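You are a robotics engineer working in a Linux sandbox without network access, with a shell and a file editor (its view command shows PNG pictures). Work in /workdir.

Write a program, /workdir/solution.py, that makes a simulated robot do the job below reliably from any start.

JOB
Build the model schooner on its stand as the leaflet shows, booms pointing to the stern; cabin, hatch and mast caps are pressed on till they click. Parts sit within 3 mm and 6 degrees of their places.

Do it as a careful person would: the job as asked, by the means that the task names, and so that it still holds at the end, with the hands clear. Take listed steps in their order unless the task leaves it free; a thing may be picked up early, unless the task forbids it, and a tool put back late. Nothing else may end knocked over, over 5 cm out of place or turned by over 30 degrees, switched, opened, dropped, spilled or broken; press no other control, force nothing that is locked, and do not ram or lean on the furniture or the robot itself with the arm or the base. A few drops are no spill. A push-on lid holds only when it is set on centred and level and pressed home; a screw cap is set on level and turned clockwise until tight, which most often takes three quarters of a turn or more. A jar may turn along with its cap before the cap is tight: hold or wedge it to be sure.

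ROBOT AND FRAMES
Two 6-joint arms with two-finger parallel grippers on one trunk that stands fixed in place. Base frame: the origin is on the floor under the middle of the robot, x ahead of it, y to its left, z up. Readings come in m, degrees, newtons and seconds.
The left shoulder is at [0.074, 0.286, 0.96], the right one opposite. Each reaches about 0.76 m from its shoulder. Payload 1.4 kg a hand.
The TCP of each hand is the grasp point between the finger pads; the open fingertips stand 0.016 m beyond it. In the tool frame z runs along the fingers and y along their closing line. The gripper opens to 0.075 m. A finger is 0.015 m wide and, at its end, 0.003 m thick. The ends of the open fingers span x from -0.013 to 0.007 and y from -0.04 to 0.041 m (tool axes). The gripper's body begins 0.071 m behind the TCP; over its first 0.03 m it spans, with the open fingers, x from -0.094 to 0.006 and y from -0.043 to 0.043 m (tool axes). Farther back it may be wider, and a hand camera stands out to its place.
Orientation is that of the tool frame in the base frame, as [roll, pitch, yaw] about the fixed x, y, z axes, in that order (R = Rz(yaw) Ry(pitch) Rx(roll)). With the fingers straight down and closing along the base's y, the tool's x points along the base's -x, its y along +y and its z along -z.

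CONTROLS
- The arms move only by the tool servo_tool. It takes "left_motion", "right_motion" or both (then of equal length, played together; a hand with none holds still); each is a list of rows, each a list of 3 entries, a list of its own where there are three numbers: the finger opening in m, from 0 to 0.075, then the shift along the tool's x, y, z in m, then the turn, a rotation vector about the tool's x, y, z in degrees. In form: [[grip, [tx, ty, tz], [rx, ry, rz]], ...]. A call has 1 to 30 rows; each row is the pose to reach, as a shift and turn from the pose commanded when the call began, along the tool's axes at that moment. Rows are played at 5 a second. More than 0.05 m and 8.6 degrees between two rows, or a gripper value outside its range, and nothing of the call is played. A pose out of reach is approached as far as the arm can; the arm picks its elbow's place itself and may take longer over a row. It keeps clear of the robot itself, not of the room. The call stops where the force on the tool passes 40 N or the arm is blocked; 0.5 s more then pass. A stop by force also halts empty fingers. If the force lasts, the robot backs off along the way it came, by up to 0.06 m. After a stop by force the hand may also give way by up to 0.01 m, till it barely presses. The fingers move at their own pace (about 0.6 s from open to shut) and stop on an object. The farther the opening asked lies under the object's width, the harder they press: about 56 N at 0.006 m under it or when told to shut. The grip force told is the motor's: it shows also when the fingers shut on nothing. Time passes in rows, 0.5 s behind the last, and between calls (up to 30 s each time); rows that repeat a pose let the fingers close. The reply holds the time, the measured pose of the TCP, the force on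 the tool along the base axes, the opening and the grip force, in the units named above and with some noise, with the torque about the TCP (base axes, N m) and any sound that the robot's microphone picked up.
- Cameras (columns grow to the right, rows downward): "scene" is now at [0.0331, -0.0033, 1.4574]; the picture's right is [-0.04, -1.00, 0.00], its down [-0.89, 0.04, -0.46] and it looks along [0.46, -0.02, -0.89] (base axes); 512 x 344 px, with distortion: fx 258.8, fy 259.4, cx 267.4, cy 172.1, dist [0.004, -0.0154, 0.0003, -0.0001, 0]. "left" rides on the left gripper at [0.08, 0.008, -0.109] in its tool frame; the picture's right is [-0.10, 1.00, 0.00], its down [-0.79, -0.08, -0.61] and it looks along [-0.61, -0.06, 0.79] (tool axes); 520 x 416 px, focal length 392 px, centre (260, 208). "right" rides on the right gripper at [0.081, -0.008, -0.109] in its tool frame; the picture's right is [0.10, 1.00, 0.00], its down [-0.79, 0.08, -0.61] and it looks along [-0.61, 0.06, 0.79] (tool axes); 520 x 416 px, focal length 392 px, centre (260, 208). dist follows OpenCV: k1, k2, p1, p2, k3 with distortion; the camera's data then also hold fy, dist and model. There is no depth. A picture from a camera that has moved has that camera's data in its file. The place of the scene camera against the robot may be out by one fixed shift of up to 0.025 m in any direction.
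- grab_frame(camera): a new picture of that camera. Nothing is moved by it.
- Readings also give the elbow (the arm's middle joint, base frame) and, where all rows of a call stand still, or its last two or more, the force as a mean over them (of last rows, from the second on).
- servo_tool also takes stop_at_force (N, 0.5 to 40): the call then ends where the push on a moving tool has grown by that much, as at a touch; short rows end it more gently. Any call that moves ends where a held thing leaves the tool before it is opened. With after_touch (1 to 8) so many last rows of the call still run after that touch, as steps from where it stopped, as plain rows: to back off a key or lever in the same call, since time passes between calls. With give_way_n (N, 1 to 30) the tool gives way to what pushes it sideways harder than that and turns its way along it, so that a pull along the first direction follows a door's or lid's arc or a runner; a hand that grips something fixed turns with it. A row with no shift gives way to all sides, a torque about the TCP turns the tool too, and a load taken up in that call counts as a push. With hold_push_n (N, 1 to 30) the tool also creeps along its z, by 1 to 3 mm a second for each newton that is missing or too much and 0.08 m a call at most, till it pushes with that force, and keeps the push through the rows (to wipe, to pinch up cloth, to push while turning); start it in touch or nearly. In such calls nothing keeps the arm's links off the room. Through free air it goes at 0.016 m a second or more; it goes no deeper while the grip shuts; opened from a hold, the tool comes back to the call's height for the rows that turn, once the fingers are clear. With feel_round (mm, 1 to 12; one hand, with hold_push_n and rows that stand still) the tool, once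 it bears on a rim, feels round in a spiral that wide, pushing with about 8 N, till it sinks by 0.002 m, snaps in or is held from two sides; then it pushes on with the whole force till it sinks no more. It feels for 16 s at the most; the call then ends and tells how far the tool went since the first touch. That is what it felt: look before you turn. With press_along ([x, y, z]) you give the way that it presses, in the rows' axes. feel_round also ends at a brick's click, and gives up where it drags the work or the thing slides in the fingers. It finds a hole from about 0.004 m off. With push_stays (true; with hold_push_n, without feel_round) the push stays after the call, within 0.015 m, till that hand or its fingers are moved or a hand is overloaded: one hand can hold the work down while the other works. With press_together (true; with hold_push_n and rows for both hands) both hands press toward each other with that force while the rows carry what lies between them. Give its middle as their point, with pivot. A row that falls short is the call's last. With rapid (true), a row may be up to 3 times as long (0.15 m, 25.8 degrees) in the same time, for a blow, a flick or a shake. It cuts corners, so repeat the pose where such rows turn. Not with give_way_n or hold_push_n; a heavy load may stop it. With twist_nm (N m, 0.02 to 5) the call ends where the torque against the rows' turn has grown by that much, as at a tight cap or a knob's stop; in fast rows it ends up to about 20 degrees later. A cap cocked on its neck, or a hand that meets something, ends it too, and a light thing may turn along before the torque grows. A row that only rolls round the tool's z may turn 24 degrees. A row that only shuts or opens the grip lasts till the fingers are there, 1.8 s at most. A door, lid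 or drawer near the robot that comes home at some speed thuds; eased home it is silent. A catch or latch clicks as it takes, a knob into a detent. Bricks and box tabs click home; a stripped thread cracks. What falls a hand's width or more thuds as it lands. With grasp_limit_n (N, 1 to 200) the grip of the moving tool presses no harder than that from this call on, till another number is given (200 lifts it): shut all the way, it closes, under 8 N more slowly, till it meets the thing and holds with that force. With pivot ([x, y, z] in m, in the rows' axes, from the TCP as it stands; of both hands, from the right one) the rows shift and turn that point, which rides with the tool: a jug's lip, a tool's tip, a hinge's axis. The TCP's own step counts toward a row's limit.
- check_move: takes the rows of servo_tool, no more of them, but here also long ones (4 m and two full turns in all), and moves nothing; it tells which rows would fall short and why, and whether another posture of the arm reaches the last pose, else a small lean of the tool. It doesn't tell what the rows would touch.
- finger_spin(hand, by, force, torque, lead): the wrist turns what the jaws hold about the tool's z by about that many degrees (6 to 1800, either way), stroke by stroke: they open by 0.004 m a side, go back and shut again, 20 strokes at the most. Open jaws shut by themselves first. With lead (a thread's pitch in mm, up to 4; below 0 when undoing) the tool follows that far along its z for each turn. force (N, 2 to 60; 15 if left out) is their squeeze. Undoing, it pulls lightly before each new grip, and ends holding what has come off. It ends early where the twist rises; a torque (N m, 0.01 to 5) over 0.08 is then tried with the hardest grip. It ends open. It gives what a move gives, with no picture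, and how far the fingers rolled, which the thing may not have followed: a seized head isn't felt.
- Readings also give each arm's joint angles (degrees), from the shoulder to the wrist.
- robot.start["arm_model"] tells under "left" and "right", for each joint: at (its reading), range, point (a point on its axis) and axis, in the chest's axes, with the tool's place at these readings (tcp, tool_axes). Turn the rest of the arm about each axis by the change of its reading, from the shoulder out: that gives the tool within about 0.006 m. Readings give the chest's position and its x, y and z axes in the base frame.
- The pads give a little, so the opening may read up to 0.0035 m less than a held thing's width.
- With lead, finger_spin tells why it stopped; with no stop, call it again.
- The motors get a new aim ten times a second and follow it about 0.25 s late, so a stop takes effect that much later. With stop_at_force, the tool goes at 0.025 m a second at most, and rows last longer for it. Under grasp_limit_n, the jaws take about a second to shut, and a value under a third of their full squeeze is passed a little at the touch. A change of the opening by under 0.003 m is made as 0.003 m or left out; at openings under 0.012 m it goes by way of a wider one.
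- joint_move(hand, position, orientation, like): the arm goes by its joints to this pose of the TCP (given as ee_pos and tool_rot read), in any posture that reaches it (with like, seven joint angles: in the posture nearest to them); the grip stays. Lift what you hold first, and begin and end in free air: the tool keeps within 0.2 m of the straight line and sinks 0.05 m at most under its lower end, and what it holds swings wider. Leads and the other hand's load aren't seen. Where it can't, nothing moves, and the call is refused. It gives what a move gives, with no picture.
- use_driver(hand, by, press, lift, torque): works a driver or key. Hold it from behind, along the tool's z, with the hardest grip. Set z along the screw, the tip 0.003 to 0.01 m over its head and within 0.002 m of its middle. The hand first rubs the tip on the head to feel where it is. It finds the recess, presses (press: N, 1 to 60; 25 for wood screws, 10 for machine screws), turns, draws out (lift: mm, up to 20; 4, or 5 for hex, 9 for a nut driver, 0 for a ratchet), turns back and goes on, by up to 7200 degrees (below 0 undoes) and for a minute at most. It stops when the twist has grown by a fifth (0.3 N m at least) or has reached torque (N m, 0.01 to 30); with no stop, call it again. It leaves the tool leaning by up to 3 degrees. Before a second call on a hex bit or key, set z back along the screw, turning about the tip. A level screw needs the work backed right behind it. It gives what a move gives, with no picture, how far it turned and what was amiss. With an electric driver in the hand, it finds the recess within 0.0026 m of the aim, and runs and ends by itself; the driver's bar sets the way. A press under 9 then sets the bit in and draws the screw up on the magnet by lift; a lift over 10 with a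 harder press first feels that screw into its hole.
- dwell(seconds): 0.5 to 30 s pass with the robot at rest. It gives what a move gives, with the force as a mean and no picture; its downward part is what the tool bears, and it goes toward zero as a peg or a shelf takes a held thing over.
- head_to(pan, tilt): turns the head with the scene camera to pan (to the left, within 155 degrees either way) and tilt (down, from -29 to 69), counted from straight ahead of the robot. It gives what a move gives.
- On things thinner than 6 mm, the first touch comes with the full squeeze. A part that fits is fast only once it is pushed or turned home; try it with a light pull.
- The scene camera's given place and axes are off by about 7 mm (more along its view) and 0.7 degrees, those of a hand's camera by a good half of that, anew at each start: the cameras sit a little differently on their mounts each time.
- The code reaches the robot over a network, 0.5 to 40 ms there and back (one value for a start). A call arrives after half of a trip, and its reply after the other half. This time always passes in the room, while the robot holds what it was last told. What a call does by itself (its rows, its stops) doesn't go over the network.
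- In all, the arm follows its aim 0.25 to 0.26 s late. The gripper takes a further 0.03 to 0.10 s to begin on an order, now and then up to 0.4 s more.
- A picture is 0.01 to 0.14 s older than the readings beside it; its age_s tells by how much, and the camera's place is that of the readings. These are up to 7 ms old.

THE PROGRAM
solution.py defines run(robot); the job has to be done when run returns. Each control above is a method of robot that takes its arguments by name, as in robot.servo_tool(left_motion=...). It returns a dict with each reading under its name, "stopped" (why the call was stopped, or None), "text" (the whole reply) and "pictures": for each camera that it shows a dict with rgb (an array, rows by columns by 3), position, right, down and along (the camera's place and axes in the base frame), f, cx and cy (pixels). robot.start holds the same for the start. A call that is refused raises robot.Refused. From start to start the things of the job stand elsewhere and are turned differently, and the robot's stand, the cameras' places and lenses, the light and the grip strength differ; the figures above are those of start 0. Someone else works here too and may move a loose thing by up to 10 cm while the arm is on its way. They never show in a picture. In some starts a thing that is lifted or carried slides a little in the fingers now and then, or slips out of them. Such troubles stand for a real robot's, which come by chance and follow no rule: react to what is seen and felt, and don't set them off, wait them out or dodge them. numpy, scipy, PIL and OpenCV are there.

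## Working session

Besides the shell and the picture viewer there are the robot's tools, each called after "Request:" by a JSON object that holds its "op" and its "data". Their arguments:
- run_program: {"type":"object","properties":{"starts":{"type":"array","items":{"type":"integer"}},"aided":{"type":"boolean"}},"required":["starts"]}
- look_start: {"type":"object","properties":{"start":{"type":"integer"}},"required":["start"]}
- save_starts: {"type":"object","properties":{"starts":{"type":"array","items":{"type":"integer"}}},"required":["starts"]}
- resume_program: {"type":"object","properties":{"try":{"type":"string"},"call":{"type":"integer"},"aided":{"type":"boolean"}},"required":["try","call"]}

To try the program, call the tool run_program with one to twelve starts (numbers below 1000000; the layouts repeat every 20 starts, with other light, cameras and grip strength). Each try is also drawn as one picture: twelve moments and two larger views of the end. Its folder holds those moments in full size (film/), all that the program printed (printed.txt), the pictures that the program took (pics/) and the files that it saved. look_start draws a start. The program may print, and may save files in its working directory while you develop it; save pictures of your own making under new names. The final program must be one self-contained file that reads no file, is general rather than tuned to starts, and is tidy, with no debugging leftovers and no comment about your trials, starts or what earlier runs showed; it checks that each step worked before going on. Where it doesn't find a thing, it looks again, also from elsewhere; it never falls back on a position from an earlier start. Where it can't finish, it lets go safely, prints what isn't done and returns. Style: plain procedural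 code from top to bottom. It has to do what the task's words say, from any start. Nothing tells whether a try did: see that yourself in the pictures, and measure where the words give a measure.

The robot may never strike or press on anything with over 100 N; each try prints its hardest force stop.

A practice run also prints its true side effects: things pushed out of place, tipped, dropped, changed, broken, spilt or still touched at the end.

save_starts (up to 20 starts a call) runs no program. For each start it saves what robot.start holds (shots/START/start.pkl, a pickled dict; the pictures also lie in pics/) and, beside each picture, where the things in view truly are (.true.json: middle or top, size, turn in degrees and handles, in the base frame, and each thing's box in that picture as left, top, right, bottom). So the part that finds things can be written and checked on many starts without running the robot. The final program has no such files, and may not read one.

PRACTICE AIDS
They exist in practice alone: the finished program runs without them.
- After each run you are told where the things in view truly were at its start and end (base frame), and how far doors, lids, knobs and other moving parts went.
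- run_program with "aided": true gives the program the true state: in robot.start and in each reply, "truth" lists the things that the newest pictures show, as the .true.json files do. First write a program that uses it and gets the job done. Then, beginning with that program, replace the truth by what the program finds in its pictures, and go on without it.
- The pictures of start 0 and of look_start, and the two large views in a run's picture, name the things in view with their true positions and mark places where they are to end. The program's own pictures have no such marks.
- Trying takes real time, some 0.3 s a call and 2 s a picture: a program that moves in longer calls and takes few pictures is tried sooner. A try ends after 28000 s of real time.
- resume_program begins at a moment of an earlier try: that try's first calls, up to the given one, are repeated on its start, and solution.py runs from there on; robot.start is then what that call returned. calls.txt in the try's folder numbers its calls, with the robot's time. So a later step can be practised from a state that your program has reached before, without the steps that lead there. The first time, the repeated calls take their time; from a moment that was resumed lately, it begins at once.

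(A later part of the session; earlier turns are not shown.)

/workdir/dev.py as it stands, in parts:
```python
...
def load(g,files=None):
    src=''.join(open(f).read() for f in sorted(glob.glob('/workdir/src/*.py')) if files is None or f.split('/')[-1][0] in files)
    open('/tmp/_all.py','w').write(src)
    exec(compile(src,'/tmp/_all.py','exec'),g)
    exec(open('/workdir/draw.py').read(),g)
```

```bash
cd /workdir && cat src/a_geom.py src/b_parts.py
```

```text
"""Builds the model schooner on its stand with a two-armed robot."""
import itertools
from types import SimpleNamespace as Record

import cv2
import numpy as np
from scipy.spatial import ConvexHull
from scipy.spatial.transform import Rotation

MM = 0.001
DEG = np.pi / 180
X, Y, Z = np.eye(3)


# ---------------------------------------------------------------- poses

def turn(vector):
    return cv2.Rodrigues(np.asarray(vector, float))[0]


def turn_of(matrix):
    sine = np.array([matrix[2, 1] - matrix[1, 2], matrix[0, 2] - matrix[2, 0], matrix[1, 0] - matrix[0, 1]]) / 2
    size, cosine = np.linalg.norm(sine), (np.trace(matrix) - 1) / 2
    if cosine < -0.9:
        return Rotation.from_matrix(matrix).as_rotvec()
    return sine * (np.arctan2(size, cosine) / size if size > 1e-12 else 1)


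def frame(place=(0, 0, 0), axes=None):
    pose = np.eye(4)
    pose[:3, 3] = place
    if axes is not None:
        pose[:3, :3] = axes
    return pose


def inverse(pose):
    return frame(-pose[:3, :3].T @ pose[:3, 3], pose[:3, :3].T)


def carry(pose, points):
    return np.asarray(points) @ pose[:3, :3].T + pose[:3, 3]


def shifted(pose, shift):
    return frame(pose[:3, 3] + shift, pose[:3, :3])


def nudged(pose, step):
    """The pose shifted by step[:3] and turned by step[3:], along the axes it is given in."""
    return frame(pose[:3, 3] + step[:3], turn(step[3:]) @ pose[:3, :3])


def step_between(start, end):
    return np.concatenate([end[:3, 3] - start[:3, 3], turn_of(end[:3, :3] @ start[:3, :3].T)])


def norm(vector):
    return float(np.linalg.norm(vector))


def unit(vector):
    return np.asarray(vector, float) / max(norm(vector), 1e-12)


def heading(vector):
    return np.arctan2(vector[1], vector[0])


def wrap(angle):
    return (angle + np.pi) % (2 * np.pi) - np.pi


def spread(shift_mm, turn_deg):
    """Standard deviations of a pose: three shifts and three turns."""
    return np.concatenate([np.broadcast_to(shift_mm, 3) * MM, np.broadcast_to(turn_deg, 3) * DEG])


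# ---------------------------------------------------------------- shapes, given in mm

def box(xs, ys, zs):
    return np.array(list(itertools.product(xs, ys, zs)), float)


def lathe(profile, at=(0, 0), sides=20):
    """Corner points of a round body from its (height, radius) profile."""
    angles = (np.arange(sides) + 0.5) * 2 * np.pi / sides
    grow = 2 / (1 + np.cos(np.pi / sides))
    return np.array([(at[0] + grow * r * np.cos(a), at[1] + grow * r * np.sin(a), z) for z, r in profile for a in angles])


def square(profile, at=(0, 0)):
    return np.vstack([box((at[0] - r, at[0] + r), (at[1] - r, at[1] + r), (z,)) for z, r in profile])


def rod(start, end, radius):
    axis = np.subtract(end, start)
    axes = Rotation.align_vectors([axis], [Z])[0].as_matrix()
    return lathe([(0, radius), (norm(axis), radius)], sides=10) @ axes.T + start


def ring_mark(centre, radius, normal=Z, corners=16):
    """Outline of a hole or a painted spot; with four corners it is a square of that half width."""
    angles = (np.arange(corners) + 0.5) * 2 * np.pi / corners
    first = X if abs(normal[0]) < 0.5 else Y
    radius = radius * (2 ** 0.5 if corners == 4 else 1.01)
    points = centre + radius * (np.outer(np.cos(angles), first) + np.outer(np.sin(angles), np.cross(normal, first)))
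    return points, np.asarray(normal, float)


def make_shape(bodies, marks=(), step=2.0, creases=True):
    """A shape from convex bodies (points, colour) and dark marks, with points along all edges."""
    edges, solids = [], []
    for points, colour in bodies:
        hull = ConvexHull(points)
        planes, face = np.unique(hull.equations.round(5) + 0.0, axis=0, return_inverse=True)
        face = face.ravel()
        for i, (corners, beside) in enumerate(zip(hull.simplices, hull.neighbors)):
            for k, j in enumerate(beside):
                if j > i and face[i] != face[j]:
                    a, b = np.delete(corners, k)
                    first, second = planes[face[i], :3], planes[face[j], :3]
                    edges.append((points[a], points[b], first, second, int(creases and first @ second < 0.75), len(solids)))
        solids.append(Record(points=points[hull.vertices] * MM, planes=planes * (1, 1, 1, MM), colour=colour))
    for points, normal in marks:
        edges += [(a, b, normal, normal, 2, -1) for a, b in zip(points, np.roll(points, -1, 0))]
    rows = []
    for a, b, first, second, kind, owner in edges:
        length = norm(b - a)
        pitch = min(step, 2.0) if kind == 2 else step
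        count = max(1, round(length / pitch))
        for t in (np.arange(count) + 0.5) / count:
            rows.append([*(a + t * (b - a)) * MM, *(b - a) / length, *first, *second, kind, min(1, length / pitch), owner])
    rows = np.array(rows)
    corners = np.vstack([solid.points for solid in solids])
    centre = (corners.min(0) + corners.max(0)) / 2
    shape = Record(solids=solids, marks=[(points * MM, normal) for points, normal in marks], corners=corners,
                   centre=centre, radius=np.linalg.norm(corners - centre, axis=1).max(),
                   planes=np.vstack([solid.planes for solid in solids]),
                   starts=np.cumsum([0] + [len(solid.planes) for solid in solids[:-1]]))
    heights = np.maximum.reduceat(rows[:, :3] @ shape.planes[:, :3].T + shape.planes[:, 3], shape.starts, axis=1)
    owners = rows[:, 14].astype(int)
    alike = np.array([[i != j and a.colour == b.colour for j, b in enumerate(solids)] for i, a in enumerate(solids)])
    seams = ((heights < 0.05 * MM) & alike[owners]).any(1) & (owners >= 0)
    rows = rows[(heights.min(1) > -0.2 * MM) & ~seams]
    shape.points, shape.tangents, shape.first, shape.second = (rows[:, k:k + 3] for k in (0, 3, 6, 9))
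    shape.kinds, shape.shares, shape.owners = rows[:, 12], rows[:, 13], rows[:, 14].astype(int)
    return shape


def clearance(shape, points):
    """A lower bound of each point's distance from the shape; negative inside."""
    heights = points @ shape.planes[:, :3].T + shape.planes[:, 3]
    return np.maximum.reduceat(heights, shape.starts, axis=1).min(1)


def hidden_by(shape, points, eye, margin):
    """Which points the shape, grown by the margin, hides from the eye."""
    rays = eye - points
    along = np.clip(((shape.centre - points) * rays).sum(1) / (rays * rays).sum(1), 0, 1)
    near = np.linalg.norm(points + along[:, None] * rays - shape.centre, axis=1) < shape.radius + 2 * MM
    hidden = np.zeros(len(points), bool)
    if near.any():
        a = points[near] @ shape.planes[:, :3].T + shape.planes[:, 3] - margin
        drop = a - (shape.planes[:, :3] @ eye + shape.planes[:, 3] - margin)
        crossing = a / np.where(np.abs(drop) < 1e-12, 1e-12, drop)
        enter = np.maximum.reduceat(np.where(drop >= 0, crossing, 0), shape.starts, axis=1)
        leave = np.minimum.reduceat(np.where(drop < 0, crossing, 1), shape.starts, axis=1)
        hidden[near] = (np.maximum(enter, 0) < np.minimum(leave, 1)).any(1)
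    return hidden


# ---------------------------------------------------------------- the kit, in mm; x points to the bow

TABLE = 0.74
STATIONS = np.array([0, 0.076, 0.162, 0.293, 0.48, 0.631, 0.736, 0.818, 0.893, 1])
BEAMS = np.array([0.563, 0.709, 0.849, 0.972, 1, 0.966, 0.854, 0.685, 0.459, 0.037])
STERN_PIN, MAIN_MAST, FORE_MAST = -72.0, -36.0, 40.0
PIN_HOLES = [(STERN_PIN, 0, 4.3, 16), (0, 0, 3.3, 16)]
MAST_HOLES = [(MAIN_MAST, 0, 4.3, 16), (FORE_MAST, 0, 4.3, 16)]
PEG_HOLES = [(-114.5, 0, 3, 4), (66, 12, 3, 16), (66, -12, 3, 16), (91, 0, 3, 4), (112, 0, 3, 4)]
PLANKS = {  # underside and top as (stern, length, beam), thickness, colour, holes
    "keel": ((-92, 150, 14), (-100, 178, 26), 12, (80, 80, 84), PIN_HOLES),
    "red plank": ((-100, 178, 26), (-110, 208, 43), 12, (225, 85, 80), PIN_HOLES),
    "white plank": ((-110, 208, 43), (-119, 232, 52), 12, (225, 220, 210), PIN_HOLES),
    "yellow plank": ((-119, 232, 52), (-127, 250, 56), 12, (225, 185, 50), PIN_HOLES),
    "blue plank": ((-127, 250, 56), (-132, 263, 58), 12, (70, 105, 185), PIN_HOLES + MAST_HOLES),
    "deck": ((-132, 263, 58), (-133.6, 268, 59), 10, (225, 180, 120), PIN_HOLES + MAST_HOLES + PEG_HOLES),
}


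def plank_shape(underside, top, thickness, colour, holes):
    outline = [(stern + t * length, side * b * beam / 2, z) for t, b in zip(STATIONS, BEAMS) for side in (-1, 1)
               for (stern, length, beam), z in ((underside, 0), (top, thickness))]
    marks = [ring_mark((x, y, thickness), radius, Z, corners) for x, y, radius, corners in holes]
    return make_shape([(np.array(outline), colour)], marks, step=4)


SHAPES = {name: plank_shape(*sizes) for name, sizes in PLANKS.items()}


def finger_bodies(side, opening=0.0):
    levels = [(16, -5, 0, 0, 2.7), (-11, -32, 0, 1.2, 7.6), (-47, -70, 3, 6, 22.6), (-64, -94, 4, 6, 25)]
    sections = [np.array([(7, front, z), (7, outer, z), (heel, back, z), (heel, outer, z)]) + Y * opening / 2
                for z, heel, front, back, outer in levels]
    return [(np.vstack(pair) * (1, side, 1), (50, 50, 50)) for pair in zip(sections, sections[1:])]


FINGERS = {side: make_shape(finger_bodies(side), step=50) for side in (1, -1)}
PALM = make_shape([(box((-94, 9), (-45, 45), (-100, -62)), (50, 50, 50))], step=50)


def gripper(tool, opening):
    """The bodies of a hand, as (shape, pose) pairs."""
    return [(FINGERS[side], tool @ frame(Y * side * opening / 2)) for side in (1, -1)] + [(PALM, tool)]
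```

```bash
cd /workdir && cat src/d_vision.py dev.py draw.py
```

```text
# ---------------------------------------------------------------- fitting shapes to pictures

def make_view(picture):
    """A picture without distortion; its pose and what blocks its sight are set by the caller."""
    rgb, focal, centre = picture["rgb"], picture["f"], np.array([picture["cx"], picture["cy"]]) - 0.5
    if "dist" in picture:
        old = np.array([[focal, 0, centre[0]], [0, picture["fy"], centre[1]], [0, 0, 1]])
        new = np.array([[focal, 0, centre[0]], [0, focal, centre[1]], [0, 0, 1]])
        rgb = cv2.undistort(rgb, old, np.asarray(picture["dist"], float), None, new)
    axes = Rotation.from_matrix(np.array([picture["right"], picture["down"], picture["along"]]).T).as_matrix()
    return Record(rgb=rgb, image=cv2.GaussianBlur(rgb.astype(np.float32), (0, 0), 0.6), focal=focal, centre=centre,
                  size=np.array(rgb.shape[1::-1]), pose=frame(picture["position"], axes), blockers=[])


def project(view, points):
    local = (np.asarray(points) - view.pose[:3, 3]) @ view.pose[:3, :3]
    return local[..., :2] / np.maximum(local[..., 2:], 1e-3) * view.focal + view.centre


def on_level(view, pixels, height):
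    """Where the rays through these pixels meet the level plane at that height."""
    flat = (np.asarray(pixels, float) - view.centre) / view.focal
    rays = np.concatenate([flat, np.ones_like(flat[..., :1])], -1) @ view.pose[:3, :3].T
    return view.pose[:3, 3] + rays * (height - view.pose[2, 3]) / np.minimum(rays[..., 2:], -1e-3)


def pixels_at(image, pixels):
    pixels = np.asarray(pixels, np.float32)
    return cv2.remap(image, pixels[..., 0], pixels[..., 1], cv2.INTER_LINEAR, borderMode=cv2.BORDER_REPLICATE)


def in_sight(view, points, blockers=(), margin=0.6 * MM):
    pixels = project(view, points)
    seen = ((pixels > 3) & (pixels < view.size - 4)).all(1)
    for shape, pose in [*view.blockers, *blockers]:
        if seen.any():
            back = inverse(pose)
            seen[seen] = ~hidden_by(shape, carry(back, points[seen]), carry(back, view.pose[:3, 3]), margin)
    return seen


def visible_edges(shape, pose, view, blockers=()):
    """Edge points of the shape that the view shows: their indices, pixels and picture normals."""
    eye = carry(inverse(pose), view.pose[:3, 3])
    rays = eye - shape.points
    rays /= np.linalg.norm(rays, axis=1, keepdims=True)
    first, second = (rays * shape.first).sum(1), (rays * shape.second).sum(1)
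    outline = (first > 0) != (second > 0)
    index = np.flatnonzero(outline | ((shape.kinds > 0) & (first > 0.12) & (second > 0.12)))
    index = index[in_sight(view, carry(pose, shape.points[index]), blockers)]
    index = index[~hidden_by(shape, shape.points[index], eye, -0.15 * MM)]
    pixels = project(view, carry(pose, shape.points[index]))
    along = project(view, carry(pose, shape.points[index] + shape.tangents[index] * MM)) - pixels
    length = np.linalg.norm(along, axis=1, keepdims=True) + 1e-9
    depth = np.linalg.norm(eye - shape.points[index], axis=1)
    weights = shape.shares[index] * np.minimum(1, length[:, 0] * depth / (view.focal * MM))
    weights *= np.where(outline[index] | (shape.kinds[index] == 2), 1, 0.5)
    return Record(index=index, pixels=pixels, normals=along[:, ::-1] * (1, -1) / length, weights=weights)


def edge_profiles(view, edges, reach):
    """Edge strength, 0 to 1, across each edge point from -reach to reach pixels in half pixels."""
    offsets = np.arange(-2 * reach - 2, 2 * reach + 3) / 2
    across = edges.pixels[:, None] + offsets[:, None] * edges.normals[:, None]
    along = (edges.normals[:, ::-1] * (1, -1))[:, None] * 1.3
    left, middle, right = (pixels_at(view.image, across + k * along) for k in (-1, 0, 1))
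    colours = (left + middle + right) / 3
    level = np.sqrt(colours[:, 2:-2].mean(2) + 15)
    normal = np.linalg.norm(colours[:, 4:] - colours[:, :-4], axis=2)
    lengthwise = np.linalg.norm(right - left, axis=2)[:, 2:-2]
    return np.maximum(normal - 0.35 * lengthwise, 0) / level


def edge_candidates(view, edges, reach):
    """Up to three likely places of each edge along its normal, with their strengths."""
    strength = edge_profiles(view, edges, reach)
    low, middle, high = strength[:, :-2], strength[:, 1:-1], strength[:, 2:]
    peaks = np.where((middle >= low) & (middle > high), middle, 0)
    best = np.argsort(-peaks, axis=1)[:, :3]
    low, middle, high, peaks = (np.take_along_axis(a, best, 1) for a in (low, middle, high, peaks))
    fraction = np.clip((low - high) / np.minimum(2 * (low - 2 * middle + high), -1e-6), -0.5, 0.5)
    relative = np.sqrt(peaks / (peaks[:, :1] + 1e-6))
    return (best + 1 + fraction) / 2 - reach, peaks ** 2 / (peaks ** 2 + 1.0) * relative


def edge_slopes(view, pose, points, normals):
    """How far each edge point moves along its picture normal with each part of a nudge of the pose."""
    arms = points @ pose[:3, :3].T
    local = (arms + pose[:3, 3] - view.pose[:3, 3]) @ view.pose[:3, :3]
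    rate = np.column_stack([normals, -(normals * local[:, :2]).sum(1) / local[:, 2]]) * (view.focal / local[:, 2:])
    rate = rate @ view.pose[:3, :3].T
    return np.hstack([rate, np.cross(arms, rate)])


def fit_shape(shape, guess, views, sigma, reaches=(6, 3, 2), blockers=(), start=None):
    """The pose near the guess that lays the shape's edges on those in the views."""
    pose = guess if start is None else start
    prior = np.diag(1 / np.asarray(sigma) ** 2)
    result = Record(pose=pose, support=0.0, count=0.0, information=np.zeros((6, 6)), pull=np.zeros(6))
    for reach in reaches:
        found = []
        for view in views:
            edges = visible_edges(shape, pose, view, blockers)
            if len(edges.index) > 3:
                found.append((view, edges, *edge_candidates(view, edges, reach)))
        if not found:
            break
        for width in np.maximum(reach * np.array([0.6, 0.4, 0.3, 0.22]), 0.7):
            result.information, result.pull, good, result.count = np.zeros((6, 6)), np.zeros(6), 0.0, 0.0
            for view, edges, places, strengths in found:
                points = shape.points[edges.index]
                moved = ((project(view, carry(pose, points)) - edges.pixels) * edges.normals).sum(1)
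                gaps = places - moved[:, None]
                votes = strengths / (1 + (gaps / width) ** 2) ** 2
                pick = votes.argmax(1)[:, None]
                gaps, votes = np.take_along_axis(gaps, pick, 1)[:, 0], np.take_along_axis(votes, pick, 1)[:, 0]
                weights = votes * edges.weights
                good, result.count = good + weights.sum(), result.count + edges.weights.sum()
                weights *= 6 / (1 + weights.sum() / 30)
                slopes = edge_slopes(view, pose, points, edges.normals)
                result.information += slopes.T @ (slopes * weights[:, None])
                result.pull += slopes.T @ (weights * gaps)
            step = np.linalg.solve(result.information + prior, result.pull + prior @ step_between(pose, guess))
            result.pull -= result.information @ step
            result.pose = pose = nudged(pose, step)
            result.support = good / result.count
    return result


def best_shift(view, things, reach):
    """The shift in the picture that best lays the edges of these (shape, pose) pairs on the picture's."""
    scale = max(1, round(reach / 16))
    image = cv2.GaussianBlur(view.image, (0, 0), 0.7 * scale)
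    level = np.sqrt(image.mean(2) + 15)[..., None]
    dx, dy = (cv2.Sobel(image, -1, *order) * (scale / 4) / level for order in ((1, 0), (0, 1)))
    tensor = np.dstack([(dx * dx).sum(2), (dx * dy).sum(2), (dy * dy).sum(2)])
    tensor /= tensor[..., :1] + tensor[..., 2:] + 3.0
    tensor = np.pad(tensor, ((reach, reach), (reach, reach), (0, 0)))
    total, count = np.zeros((2 * reach + 1,) * 2, np.float32), 1e-6
    for shape, pose in things:
        edges = visible_edges(shape, pose, view)
        for (u, v), (a, b), weight in zip(edges.pixels.round().astype(int), edges.normals, edges.weights):
            patch = tensor[v:v + 2 * reach + 1, u:u + 2 * reach + 1]
            total += patch @ np.float32([a * a - 0.3, 2 * a * b, b * b - 0.3]) * weight
            count += weight
    row, column = np.unravel_index(total.argmax(), total.shape)
    return np.array([column, row]) - reach, total.max() / count


import pickle,glob,sys,time
import numpy as np
np.set_printoptions(precision=3, suppress=True, linewidth=200)
def load(g,files=None):
    src=''.join(open(f).read() for f in sorted(glob.glob('/workdir/src/*.py')) if files is None or f.split('/')[-1][0] in files)
    open('/tmp/_all.py','w').write(src)
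    exec(compile(src,'/tmp/_all.py','exec'),g)
    exec(open('/workdir/draw.py').read(),g)
def overlay(view,things,s=2,crop=None,label='',flip=None,blockers=()):
    im=view.rgb[...,::-1].astype(np.float32)
    x0,y0,x1,y1=crop if crop is not None else (0,0,*view.size)
    x0,y0=max(0,int(x0)),max(0,int(y0));im=im[y0:int(y1),x0:int(x1)]
    im=(255*np.clip(im/max(np.percentile(im,99.5),1),0,1)**.8).astype(np.uint8)
    im=cv2.resize(im,None,fx=s,fy=s,interpolation=cv2.INTER_CUBIC)
    for k,(shape,pose) in enumerate(things):
        e=visible_edges(shape,pose,view,blockers)
        for p in ((e.pixels-(x0,y0)+.5)*s-.5):
            cv2.circle(im,(int(p[0]*8),int(p[1]*8)),8,[(0,255,0),(255,0,255),(255,255,0),(0,0,255)][k%4],-1,cv2.LINE_AA,3)
    if (view.size[0]==520 if flip is None else flip): im=np.ascontiguousarray(im[::-1,::-1])
    cv2.putText(im,label,(3,12),0,.42,(0,255,255),1)
    return im
def around(view,shape,pose,half):
    c=np.clip(project(view,carry(pose,shape.centre)),half,view.size-half)
    return (c[0]-half,c[1]-half,c[0]+half,c[1]+half)
```

```bash
cd /workdir && cat kin.py lib0.py cal2.py t1.py
```

```text
import numpy as np, cv2, pickle
from scipy.spatial.transform import Rotation as Rot
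np.set_printoptions(precision=4, suppress=True, linewidth=200)
SIDE={'left':1.0,'right':-1.0}
R0=np.array([[0,0,1.],[0,1,0],[-1,0,0]])
LO=np.radians([-148,-88,2,-88,-88,-118]);HI=np.radians([148,118,175,88,88,118])
def rx(a): c,s=np.cos(a),np.sin(a);return np.array([[1,0,0],[0,c,-s],[0,s,c]])
def ry(a): c,s=np.cos(a),np.sin(a);return np.array([[c,0,s],[0,1,0],[-s,0,c]])
def rz(a): c,s=np.cos(a),np.sin(a);return np.array([[c,-s,0],[s,c,0],[0,0,1]])
def rpy(a): return Rot.from_euler('xyz',a,degrees=True).as_matrix()
def joints(h,a):
    s=SIDE[h];return np.radians([-s*a[0],a[1],a[3],a[4],s*(a[5]-90),-s*a[6]])
def fk(h,q):
    A=rz(q[0]);t=q[1]+q[2]-np.pi/2
    w=np.array([.06,.3*SIDE[h],.96])+A@(np.array([.02,0,0])+ry(q[1])@[0,0,.264]+ry(t)@[.245,0,.06]+ry(t+q[3])@[.074,0,0])
    R=A@ry(t+q[3])@rz(q[4])@rx(q[5])@R0
    return w+R@[.044,0,.1664],R
def ik(h,p,R):
    w=np.asarray(p)-R@[.044,0,.1664]-[.06,.3*SIDE[h],.96]
    a=np.arctan2(w[1],w[0]);M=rz(-a)@R@R0.T
    th=np.arctan2(-M[2,0],M[0,0]);q4=np.arcsin(np.clip(M[1,0],-1,1));q5=np.arctan2(-M[1,2],M[1,1])
    r=np.hypot(w[0],w[1])-.02-.074*np.cos(th);z=w[2]+.074*np.sin(th)
    L=np.hypot(.245,.06);d=np.hypot(r,z);c=(d*d-.264**2-L*L)/(2*.264*L)
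    if abs(c)>1: return None
    b=np.arccos(c);q1=np.arctan2(r,z)-np.arctan2(L*np.sin(b),.264+L*np.cos(b));q2=b+np.arctan2(.06,.245)
    return np.array([a,q1,q2,th-(q1+q2-np.pi/2),q4,q5])
def margin(h,p,R):
    q=ik(h,p,R)
    if q is None: return -90
    return np.degrees(min((q-LO).min(),(HI-q).min(),q[2]-np.radians(25)))
class G: pass
S=G()
def pose(h,r=None):
    r=r or S.last
    return np.array(r[h+'_ee_pos']),rpy(r[h+'_tool_rot'])
def init(robot):
    S.robot=robot;S.last=robot.start;S.grip={h:robot.start[h+'_width'] for h in('left','right')}
    S.cmd={h:pose(h) for h in('left','right')}
    S.log=[]
def play(h,poses,grip=None,**kw):
    g=S.grip[h] if grip is None else grip
    while poses:
        p0,Rc=S.cmd[h];part,poses=poses[:30],poses[30:]
        rows=[[g,list(Rc.T@(p-p0)),list(Rot.from_matrix(Rc.T@R).as_rotvec(degrees=True))] for p,R in part]
        S.last=S.robot.servo_tool(**{h+'_motion':rows},**kw)
        S.cmd[h]=part[-1];S.grip[h]=g
        if S.last['stopped']:
            print('STOP',S.last['stopped']);S.cmd[h]=pose(h);break
    return S.last
def move(h,p,R,grip=None,v=0.03,w=6,hold=0,**kw):
    p=np.array(p,float)
    if margin(h,p,R)<2:
        print('unreachable',p,margin(h,p,R));return None
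    qa=ik(h,*S.cmd[h]);qb=ik(h,p,R)
    for n in range(1,200):
        ps=[fk(h,qa+(qb-qa)*k/n) for k in range(n+1)]
        if all(np.linalg.norm(a[0]-b[0])<v and Rot.from_matrix(a[1].T@b[1]).magnitude()<np.radians(w) for a,b in zip(ps,ps[1:])): break
    return play(h,ps[1:]+[ps[-1]]*hold,grip,**kw)
def down(yaw,pitch=0,roll=0):
    return rpy([0,0,yaw])@rpy([roll,-pitch,0])@rpy([180,0,180])
def shot(cam,name):
    r=S.robot.grab_frame(camera=cam)
    S.log.append(dict(name=name,cam=cam,pic=r['pictures'][cam],truth=r.get('truth'),state={k:v for k,v in S.last.items() if k not in('pictures','truth','text')},cmd=dict(S.cmd)))
    return r
def save():
    pickle.dump(S.log,open('log.pkl','wb'))
def aim(h,tgt,yaw,pitch,dist,off=0):
    # camera looks at tgt from dist; target seen above the fingertips in the picture
    R=down(yaw,pitch)
    a=np.radians(24+off)
    d=np.array([-np.sin(a),0,np.cos(a)])
    return np.array(tgt)-R@(np.array([.08,.008*SIDE[h],-.109])+d*dist),R
def hop(h,p,R,z=0.97,**kw):
    # go by way of a raised pose
    for pp,RR in (S.cmd[h],(p,R)):
        for dz in np.arange(z-pp[2],0.01,-0.02):
            t=np.array(pp)+[0,0,dz];t[:2]+=(np.array([.06,.3*SIDE[h]])-t[:2])*dz*0.5
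            if margin(h,t,RR)>3: move(h,t,RR,v=.045,w=8);break
    return move(h,p,R,hold=1,**kw)
from cal1 import *
from scipy.optimize import least_squares
def chain(h,q):
    A=rz(q[0]);t=q[1]+q[2]-np.pi/2;b=np.array([.06,.3*SIDE[h],.96])
    s=b+A@[.02,0,0];e=s+A@ry(q[1])@[0,0,.264];wp=e+A@ry(t)@[.245,0,.06];B=A@ry(t+q[3]);w=wp+B@[.074,0,0]
    R=B@rz(q[4])@rx(q[5])@R0
    return [b,s,e,wp,w,w],[np.array([0,0,1.]),A[:,1],A[:,1],A[:,1],B[:,2],R[:,2]],R
def torque(h,q):
    P,A,R=chain(h,q)
    M=[(1,1.47,(P[1]+P[2])/2),(2,.98,(P[2]+P[3])/2),(3,.47,P[3]*.3+P[4]*.7),(4,.4,P[4]+R[:,2]*.01),(5,.8,P[4]+R@[.012,0,.075])]
    return np.array([sum(m*9.81*np.cross(c-P[j],[0,0,-1])@A[j] for k,m,c in M if k>=j) for j in range(6)])
def mount(h):
    s=SIDE[h];r=np.array([-.0975*s,.9952,0]);a=np.array([-.610,-.0598*s,.790]);a/=np.linalg.norm(a);r-=a*(r@a);r/=np.linalg.norm(r)
    return np.array([.08,.008*s,-.109]),np.array([r,np.cross(a,r),a]).T
if __name__=='__main__':
    L=[l for l in pickle.load(open(sys.argv[1]+'/log.pkl','rb')) if l['name']=='cal'][1:]
    h='left';D=[]
    for l in L:
        C,Rc=camof(l['pic']);p,R=np.array(l['state'][h+'_ee_pos']),rpy(l['state'][h+'_tool_rot'])
        D.append(dict(C=C,Rc=Rc,q=ik(h,p,R),H=holes(l['pic']['rgb']),qc=ik(h,*l['cmd'][h]),m=np.r_[R.T@(C-p),Rot.from_matrix(mount(h)[1].T@R.T@Rc).as_rotvec()]))
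    M=np.array([d['m'] for d in D]);print(M.mean(0),M.std(0))
    for i,d in enumerate(D):
        d['tau']=torque(h,d['q']);d['dir']=np.sign(d['q']-D[i-1]['q'])
    pickle.dump(D,open('v/D.pkl','wb'))
import dev;dev.load(globals());from dev import *
from cal2 import mount
sh=make_shape(finger_bodies(1,75)+finger_bodies(-1,75),step=2,creases=False)
sh.shares=sh.shares*(sh.points[:,2]>-.044)
for h in('left','right'):
    o=[]
    for s in range(20):
        d=pickle.load(open(f'shots/{s}/start.pkl','rb'));v=make_view(d['pictures'][h])
        tool=frame(d[h+'_ee_pos'],Rotation.from_euler('xyz',d[h+'_tool_rot'],degrees=True).as_matrix())
        given=inverse(tool)@v.pose
        v.pose=frame(*mount(h));v.blockers=[(PALM,np.eye(4))]
        sft,sc=best_shift(v,[(sh,np.eye(4))],30)
        T=frame(v.pose[:3,:3]@np.r_[sft*.14/v.focal,0])
        r=fit_shape(sh,np.eye(4),[v],spread(5,.5),(10,6,3,2,2),start=T)
        cam=inverse(r.pose)@v.pose
        o.append(np.r_[step_between(v.pose,cam)/spread(1,1),r.support,step_between(v.pose,given)/spread(1,1)])
    o=np.array(o);print(o[:7].round(2));print(o.mean(0).round(2),o.std(0).round(2),o[:,6].min())
print(np.sqrt(np.diag(np.linalg.inv(r.information+np.diag(spread(5,.5)**-2))))/spread(1,1))
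```

```bash
cd /workdir && cat lg.py mont.py rot.py fitg.py exp.py; ls runs/* | head -80; cat shots/3/pics/*scene*.true.json | head -c 2500
```

```text
import sys,pickle,cv2,numpy as np
from mont import mont
def prep(l,i,crop=None):
    im=l['pic']['rgb'][...,::-1].astype(np.float32)
    if l['cam']!='scene': im=im[::-1,::-1]
    if crop: im=im[crop[1]:crop[3],crop[0]:crop[2]]
    im=np.ascontiguousarray((255*np.clip(im/np.percentile(im,99.5),0,1)**.8).astype(np.uint8))
    cv2.putText(im,f"{i} {l['name']}",(3,10),0,0.35,(0,255,255),1);return im
if __name__=='__main__':
    L=pickle.load(open(sys.argv[1]+'/log.pkl','rb'));names=sys.argv[4].split(',')
    crop=list(map(int,sys.argv[5].split(','))) if len(sys.argv)>5 else None
    mont([prep(l,i,crop) for i,l in enumerate(L) if l['name'] in names or str(i) in names],'v/a.png',int(sys.argv[2]),float(sys.argv[3]))
import sys,cv2,numpy as np
def mont(fs,out,cols=3,s=1):
    ims=[cv2.imread(f) if isinstance(f,str) else f for f in fs]
    ims=[cv2.resize(i,None,fx=s,fy=s,interpolation=cv2.INTER_CUBIC) for i in ims]
    h=max(i.shape[0] for i in ims);w=max(i.shape[1] for i in ims)
    rows=(len(ims)+cols-1)//cols
    M=np.zeros((rows*h,cols*w,3),np.uint8)
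    for k,i in enumerate(ims):
        M[k//cols*h:k//cols*h+i.shape[0],k%cols*w:k%cols*w+i.shape[1]]=i
        if isinstance(fs[k],str): cv2.putText(M,fs[k][-24:],(k%cols*w+3,k//cols*h+14),0,0.45,(0,255,255),1)
    cv2.imwrite(out,M)
if __name__=='__main__':
    mont(sys.argv[4:],sys.argv[1],int(sys.argv[2]),float(sys.argv[3]))
import sys,cv2,numpy as np
from mont import mont
def prep(f):
    i=cv2.imread(f)[::-1,::-1].astype(np.float32)
    i=np.clip(i*230/np.percentile(i,99),0,255).astype(np.uint8)
    cv2.putText(i,f.split('/')[-1],(3,14),0,0.45,(0,255,255),1)
    return i
if __name__=='__main__':
    mont([prep(f) for f in sys.argv[4:]],sys.argv[1],int(sys.argv[2]),float(sys.argv[3]))
import dev;dev.load(globals());from dev import *
from mont import mont
from cal2 import mount
def search(f,p,steps,rounds=3,free=None):
    p=np.array(p,float);best=f(p);steps=np.broadcast_to(steps,p.shape).astype(float)
    for r in range(rounds):
        for i in (free or range(len(p))):
            for s in (1,-1):
                moved=False
                while True:
                    q=p.copy();q[i]+=s*steps[i];v=f(q)
                    if v>best+1e-4: best,p,moved=v,q,True
                    else: break
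                if moved: break
        print(r,round(best,3),p.round(2).tolist(),flush=True);steps=steps/2
    return p
if __name__=='__main__':
    L=pickle.load(open('runs/006_start17/log.pkl','rb'))
    V={h:[] for h in('left','right')}
    for l in L:
        if l['name']=='grip':
            h=l['cam'];v=make_view(l['pic']);v.w=l['state'][h+'_width'];V[h].append(v)
    T={}
    def f(p,show=False):
        s=0;ims=[]
        for h in V:
            vs=[];cam=frame(*mount(h))
            if h not in T: T[h]=frame((0,-.004 if h=='left' else 0,0))
            # both fingers through mirrored shapes: fit pose on the joined shape per opening
            I=0;pl=0
            for v in V[h][:5:2]:
                v.pose=cam;v.blockers=[(PALM,np.eye(4))]
                sh=make_shape(finger_bodies(1,v.w/MM,p)[:2]+finger_bodies(-1,v.w/MM,p)[:2],step=2,creases=False)
                r=fit_shape(sh,np.eye(4),[v],spread(5,.5),(8,4,2) if show else (2,),start=T[h])
                d=step_between(T[h],r.pose);I=I+r.information;pl=pl+r.pull+r.information@d
                vs.append((v,sh))
            P=np.diag(spread(5,.5)**-2);T2=nudged(T[h],np.linalg.solve(I+P,pl+P@step_between(T[h],np.eye(4))))
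            if show:T[h]=T2;print(h,step_between(np.eye(4),T2)/spread(1,1))
            for v,sh in vs:
                s+=fit_shape(sh,T2,[v],spread(.01,.001),(2,)).support/6
                ims.append(overlay(v,[(sh,T2)],1.5,(0,130,520,416)))
        if show:mont(ims[:2]+ims[3:5],'v/a.png',2)
        return s
    p=(7, -5, 2.4, -12, -32, 7.2, -47, 22.3, 3, 2, -70, 0)
    for k in range(3):
        f(p,True);f(p,True);p=search(f,p,[1,1,.3,1,2,.4,2,.6,.5,.5,3,.3],2,free=[2,3,5,7,9,11])
    f(p,True)
def run(robot):
    init(robot)
    move('left',[0.3,0.35,0.98],down(0))
    move('right',[0.25,-0.4,0.98],down(0))
    shot('scene','s')
    for g in (0.075,0.06,0.045,0.03,0.015,0.0):
        for h in SIDE:
            move(h,*S.cmd[h],grip=g,hold=3);shot(h,'grip');print(g,S.last[h+'_width'])
    for h in SIDE: move(h,*S.cmd[h],grip=0.075,hold=3)
    # fine steps
    h='left';move(h,[0.4,0.2,0.88],down(0,10),hold=2)
    for ax in range(3):
        p0,R=S.cmd[h];m0=pose(h)[0];o=[]
        for k in list(range(1,9))+list(range(7,-9,-1))+list(range(-7,1)):
            p=p0.copy();p[ax]+=k*.001;play(h,[(p,R)]);o.append((k,*((pose(h)[0]-m0)*1000).round(1).tolist()))
        print(ax,o)
    # stand
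    for yaw,pitch,d in((-20,0,.25),(-60,0,.22),(-100,10,.22),(-30,30,.2),(20,20,.22),(-40,-10,.2),(-70,25,.2)):
        p,R=aim(h,[.559,.114,.80],yaw,pitch,d,8)
        if margin(h,p,R)>3 and p[2]>.80 and (p[2]>.87 or np.hypot(p[0]-.559,p[1]-.114)>.08): hop(h,p,R);shot(h,'stand')
    hop(h,[0.3,0.35,0.98],down(0))
    h='right'
    for n,t,V in(('cabin',[.296,-.271,.757],((0,0),(70,10),(-70,0),(100,20),(-110,10))),('hatch',[.317,-.208,.754],((0,0),(90,20),(-80,10),(140,10))),('cask',[.345,-.508,.747],((0,0),(-60,20),(-110,0),(-30,-20))),('cask2',[.364,-.124,.753],((30,0),(30,28),(90,25),(120,-10))),('helm',[.538,-.108,.747],((40,15),(70,25),(100,10),(20,28))),('bowsprit',[.493,-.483,.746],((-20,10),(-50,25),(30,10)))):
        for yaw,pitch in V:
            p,R=aim(h,t,yaw,pitch,.175,4)
            if p[2]<.79:p[2]=.79
            print(n,yaw,pitch,p,margin(h,p,R))
            if margin(h,p,R)>3: hop(h,p,R,z=.93 if p[0]>.4 or S.cmd[h][0][0]>.4 else .85);shot(h,n)
    for t,yaw,pitch,d in(([.55,-.31,.82],0,30,.25),([.55,-.31,.82],25,30,.25),([.55,-.34,.82],-25,30,.25),([.55,-.31,.84],0,0,.24),([.55,-.31,.84],70,10,.26),([.55,-.34,.84],-70,10,.26),([.46,-.31,.77],0,5,.2),([.46,-.31,.77],0,25,.2)):
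        p,R=aim(h,t,yaw,pitch,d,6);print('tray',p,margin(h,p,R))
        if margin(h,p,R)>3: hop(h,p,R);shot(h,'tray')
    hop(h,[0.25,-0.4,0.98],down(0))
    # look at the left gripper
    for yl,pl in((0,0),(-90,0),(90,0)):
        move('left',[0.33,0.07,0.93],down(yl,pl))
        move('right',[0.33,-0.13,0.95],down(90,40),hold=1);shot('right','gripper');shot('scene','gripper')
    save()
runs/002_start1:
pics

runs/003_start0:
calls.txt
film
film.png
log.pkl
pics
printed.txt
solution.py

runs/004_start0:
calls.txt
film
film.png
log.pkl
pics
printed.txt
solution.py

runs/005_start1:
calls.txt
film
film.png
log.pkl
pics
printed.txt
solution.py

runs/006_start17:
calls.txt
film
film.png
log.pkl
pics
printed.txt
solution.py
{"time_s": 0.0, "things": [{"name": "model stand", "centre": [0.536, 0.023, 0.794], "size": [0.2, 0.085, 0.108], "yaw": 14.0, "tilt": 0, "foot_top_z": [0.74, 0.848], "box": [306, 127, 330, 176]}, {"name": "black keel", "centre": [0.266, 0.216, 0.746], "size": [0.178, 0.026, 0.012], "yaw": -77.0, "tilt": 0, "foot_top_z": [0.74, 0.752], "box": [214, 189, 267, 200]}, {"name": "red hull plank", "centre": [0.369, 0.127, 0.746], "size": [0.208, 0.043, 0.012], "yaw": -87.0, "tilt": 0, "foot_top_z": [0.74, 0.752], "box": [248, 167, 306, 187]}, {"name": "white hull plank", "centre": [0.6, 0.337, 0.746], "size": [0.232, 0.052, 0.012], "yaw": -80.0, "tilt": 0, "foot_top_z": [0.74, 0.752], "box": [243, 108, 277, 121]}, {"name": "yellow hull plank", "centre": [0.448, 0.473, 0.746], "size": [0.25, 0.056, 0.012], "yaw": -97.0, "tilt": 0, "foot_top_z": [0.74, 0.752], "box": [173, 116, 227, 145]}, {"name": "blue hull plank", "centre": [0.323, 0.431, 0.746], "size": [0.263, 0.058, 0.012], "yaw": -77.0, "tilt": 0, "foot_top_z": [0.74, 0.752], "box": [158, 151, 229, 169]},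 {"name": "model deck", "centre": [0.208, 0.456, 0.745], "size": [0.268, 0.059, 0.01], "yaw": -84.0, "tilt": 0, "foot_top_z": [0.74, 0.75], "box": [152, 172, 207, 198]}, {"name": "model helm", "centre": [0.426, -0.074, 0.747], "size": [0.014, 0.02, 0.031], "yaw": 69.0, "tilt": 90, "foot_top_z": [0.74, 0.754], "box": [333, 181, 340, 188]}, {"name": "model cask", "centre": [0.428, 0.136, 0.753], "size": [0.014, 0.014, 0.026], "yaw": -75.0, "tilt": 0, "foot_top_z": [0.74, 0.766]}, {"name": "model cask", "centre": [0.662, -0.238, 0.753], "size": [0.014, 0.014, 0.026], "yaw": -117.0, "tilt": 0, "foot_top_z": [0.74, 0.766]}, {"name": "model bowsprit", "centre": [0.329, 0.082, 0.745], "size": [0.068, 0.01, 0.019], "yaw": 71.0, "tilt": 90, "foot_top_z": [0.738, 0.752], "box": [277, 185, 295, 200]}, {"name": "jib sail", "centre": [0.567, -0.24, 0.815], "size": [0.089, 0.011, 0.121], "yaw": -83.0, "tilt": 0, "foot_top_z": [0.755, 0.876], "box": [386, 143, 410, 165]}, {"name": "model mast", "centre": [0.551, -0.105, 0.817], "size": [0.013, 0.013, 0.149], "yaw": -83.0, "tilt": 0, "foot_top_z": [0.743, 0.892], "box": [353, 133, 370, 157]}, {"name": "model mast", "centre": [0.557, -0.16, 0.817], "size": [0.013, 0.013, 0.149], "yaw": -83.0, "tilt": 0, "foot_top_z": [0.743, 0.892], "box": [375, 136, 389, 153]}, {"name": "large gaff sail", "centre": [0.519, -0.142, 0.817], "size": [0.097, 0.014, 0.107], "yaw": -76.0, "tilt":
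```

View /workdir/start0/pics/000_scene.png

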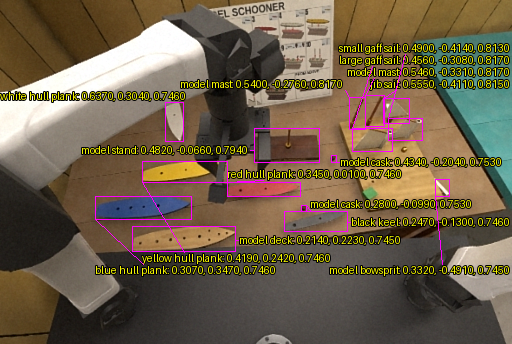

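```bash
cd /workdir && python lg.py runs/006_start17 3 1.0 tray && cp v/a.png v/b.png && python lg.py runs/006_start17 5 1.5 cabin,hatch,cask,cask2,helm,bowsprit 160,110,360,290; python - <<'E'
import pickle
L=pickle.load(open('runs/006_start17/log.pkl','rb'))
print([(i,l['name']) for i,l in enumerate(L)])
for t in L[0]['truth'] or []: print(t)
E
```

```text
[(0, 's'), (1, 'grip'), (2, 'grip'), (3, 'grip'), (4, 'grip'), (5, 'grip'), (6, 'grip'), (7, 'grip'), (8, 'grip'), (9, 'grip'), (10, 'grip'), (11, 'grip'), (12, 'grip'), (13, 'cabin'), (14, 'cabin'), (15, 'cabin'), (16, 'cabin'), (17, 'hatch'), (18, 'hatch'), (19, 'hatch'), (20, 'cask'), (21, 'cask'), (22, 'cask'), (23, 'cask'), (24, 'cask2'), (25, 'cask2'), (26, 'cask2'), (27, 'cask2'), (28, 'helm'), (29, 'helm'), (30, 'helm'), (31, 'helm'), (32, 'bowsprit'), (33, 'bowsprit'), (34, 'bowsprit'), (35, 'tray'), (36, 'tray'), (37, 'tray'), (38, 'tray'), (39, 'tray'), (40, 'gripper'), (41, 'gripper'), (42, 'gripper'), (43, 'gripper'), (44, 'gripper'), (45, 'gripper')]
{'name': 'model stand', 'centre': [0.559, 0.114, 0.794], 'size': [0.2, 0.085, 0.108], 'yaw': 109.0, 'tilt': 0, 'foot_top_z': [0.74, 0.848]}
{'name': 'black keel', 'centre': [0.308, 0.035, 0.746], 'size': [0.178, 0.026, 0.012], 'yaw': -84.0, 'tilt': 0, 'foot_top_z': [0.74, 0.752]}
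{'name': 'red hull plank', 'centre': [0.424, -0.013, 0.746], 'size': [0.208, 0.043, 0.012], 'yaw': -87.0, 'tilt': 0, 'foot_top_z': [0.74, 0.752]}
{'name': 'white hull plank', 'centre': [0.687, 0.399, 0.746], 'size': [0.232, 0.052, 0.012], 'yaw': -70.0, 'tilt': 0, 'foot_top_z': [0.74, 0.752]}
{'name': 'yellow hull plank', 'centre': [0.509, 0.428, 0.746], 'size': [0.25, 0.056, 0.012], 'yaw': 98.0, 'tilt': 0, 'foot_top_z': [0.74, 0.752]}
{'name': 'blue hull plank', 'centre': [0.408, 0.323, 0.746], 'size': [0.263, 0.058, 0.012], 'yaw': -88.0, 'tilt': 0, 'foot_top_z': [0.74, 0.752]}
{'name': 'model deck', 'centre': [0.327, 0.345, 0.745], 'size': [0.268, 0.059, 0.01], 'yaw': -89.0, 'tilt': 0, 'foot_top_z': [0.74, 0.75]}
{'name': 'model helm', 'centre': [0.538, -0.108, 0.747], 'size': [0.014, 0.02, 0.031], 'yaw': -122.0, 'tilt': 90, 'foot_top_z': [0.74, 0.754]}
{'name': 'model cask', 'centre': [0.345, -0.508, 0.747], 'size': [0.014, 0.014, 0.026], 'yaw': -1.0, 'tilt': 96, 'foot_top_z': [0.736, 0.758]}
{'name': 'model cask', 'centre': [0.364, -0.124, 0.753], 'size': [0.014, 0.014, 0.026], 'yaw': -44.0, 'tilt': 0, 'foot_top_z': [0.74, 0.766]}
{'name': 'model bowsprit', 'centre': [0.493, -0.483, 0.746], 'size': [0.068, 0.01, 0.019], 'yaw': -174.0, 'tilt': 9, 'foot_top_z': [0.731, 0.761]}
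{'name': 'jib sail', 'centre': [0.596, -0.38, 0.815], 'size': [0.089, 0.011, 0.121], 'yaw': -88.0, 'tilt': 0, 'foot_top_z': [0.755, 0.876]}
{'name': 'model mast', 'centre': [0.591, -0.244, 0.817], 'size': [0.013, 0.013, 0.149], 'yaw': -88.0, 'tilt': 0, 'foot_top_z': [0.743, 0.892]}
{'name': 'model mast', 'centre': [0.593, -0.299, 0.817], 'size': [0.013, 0.013, 0.149], 'yaw': -88.0, 'tilt': 0, 'foot_top_z': [0.743, 0.892]}
{'name': 'large gaff sail', 'centre': [0.506, -0.276, 0.817], 'size': [0.097, 0.014, 0.107], 'yaw': -89.0, 'tilt': 1, 'foot_top_z': [0.763, 0.871]}
{'name': 'small gaff sail', 'centre': [0.532, -0.379, 0.813], 'size': [0.067, 0.014, 0.098], 'yaw': -88.0, 'tilt': 1, 'foot_top_z': [0.763, 0.862]}
```

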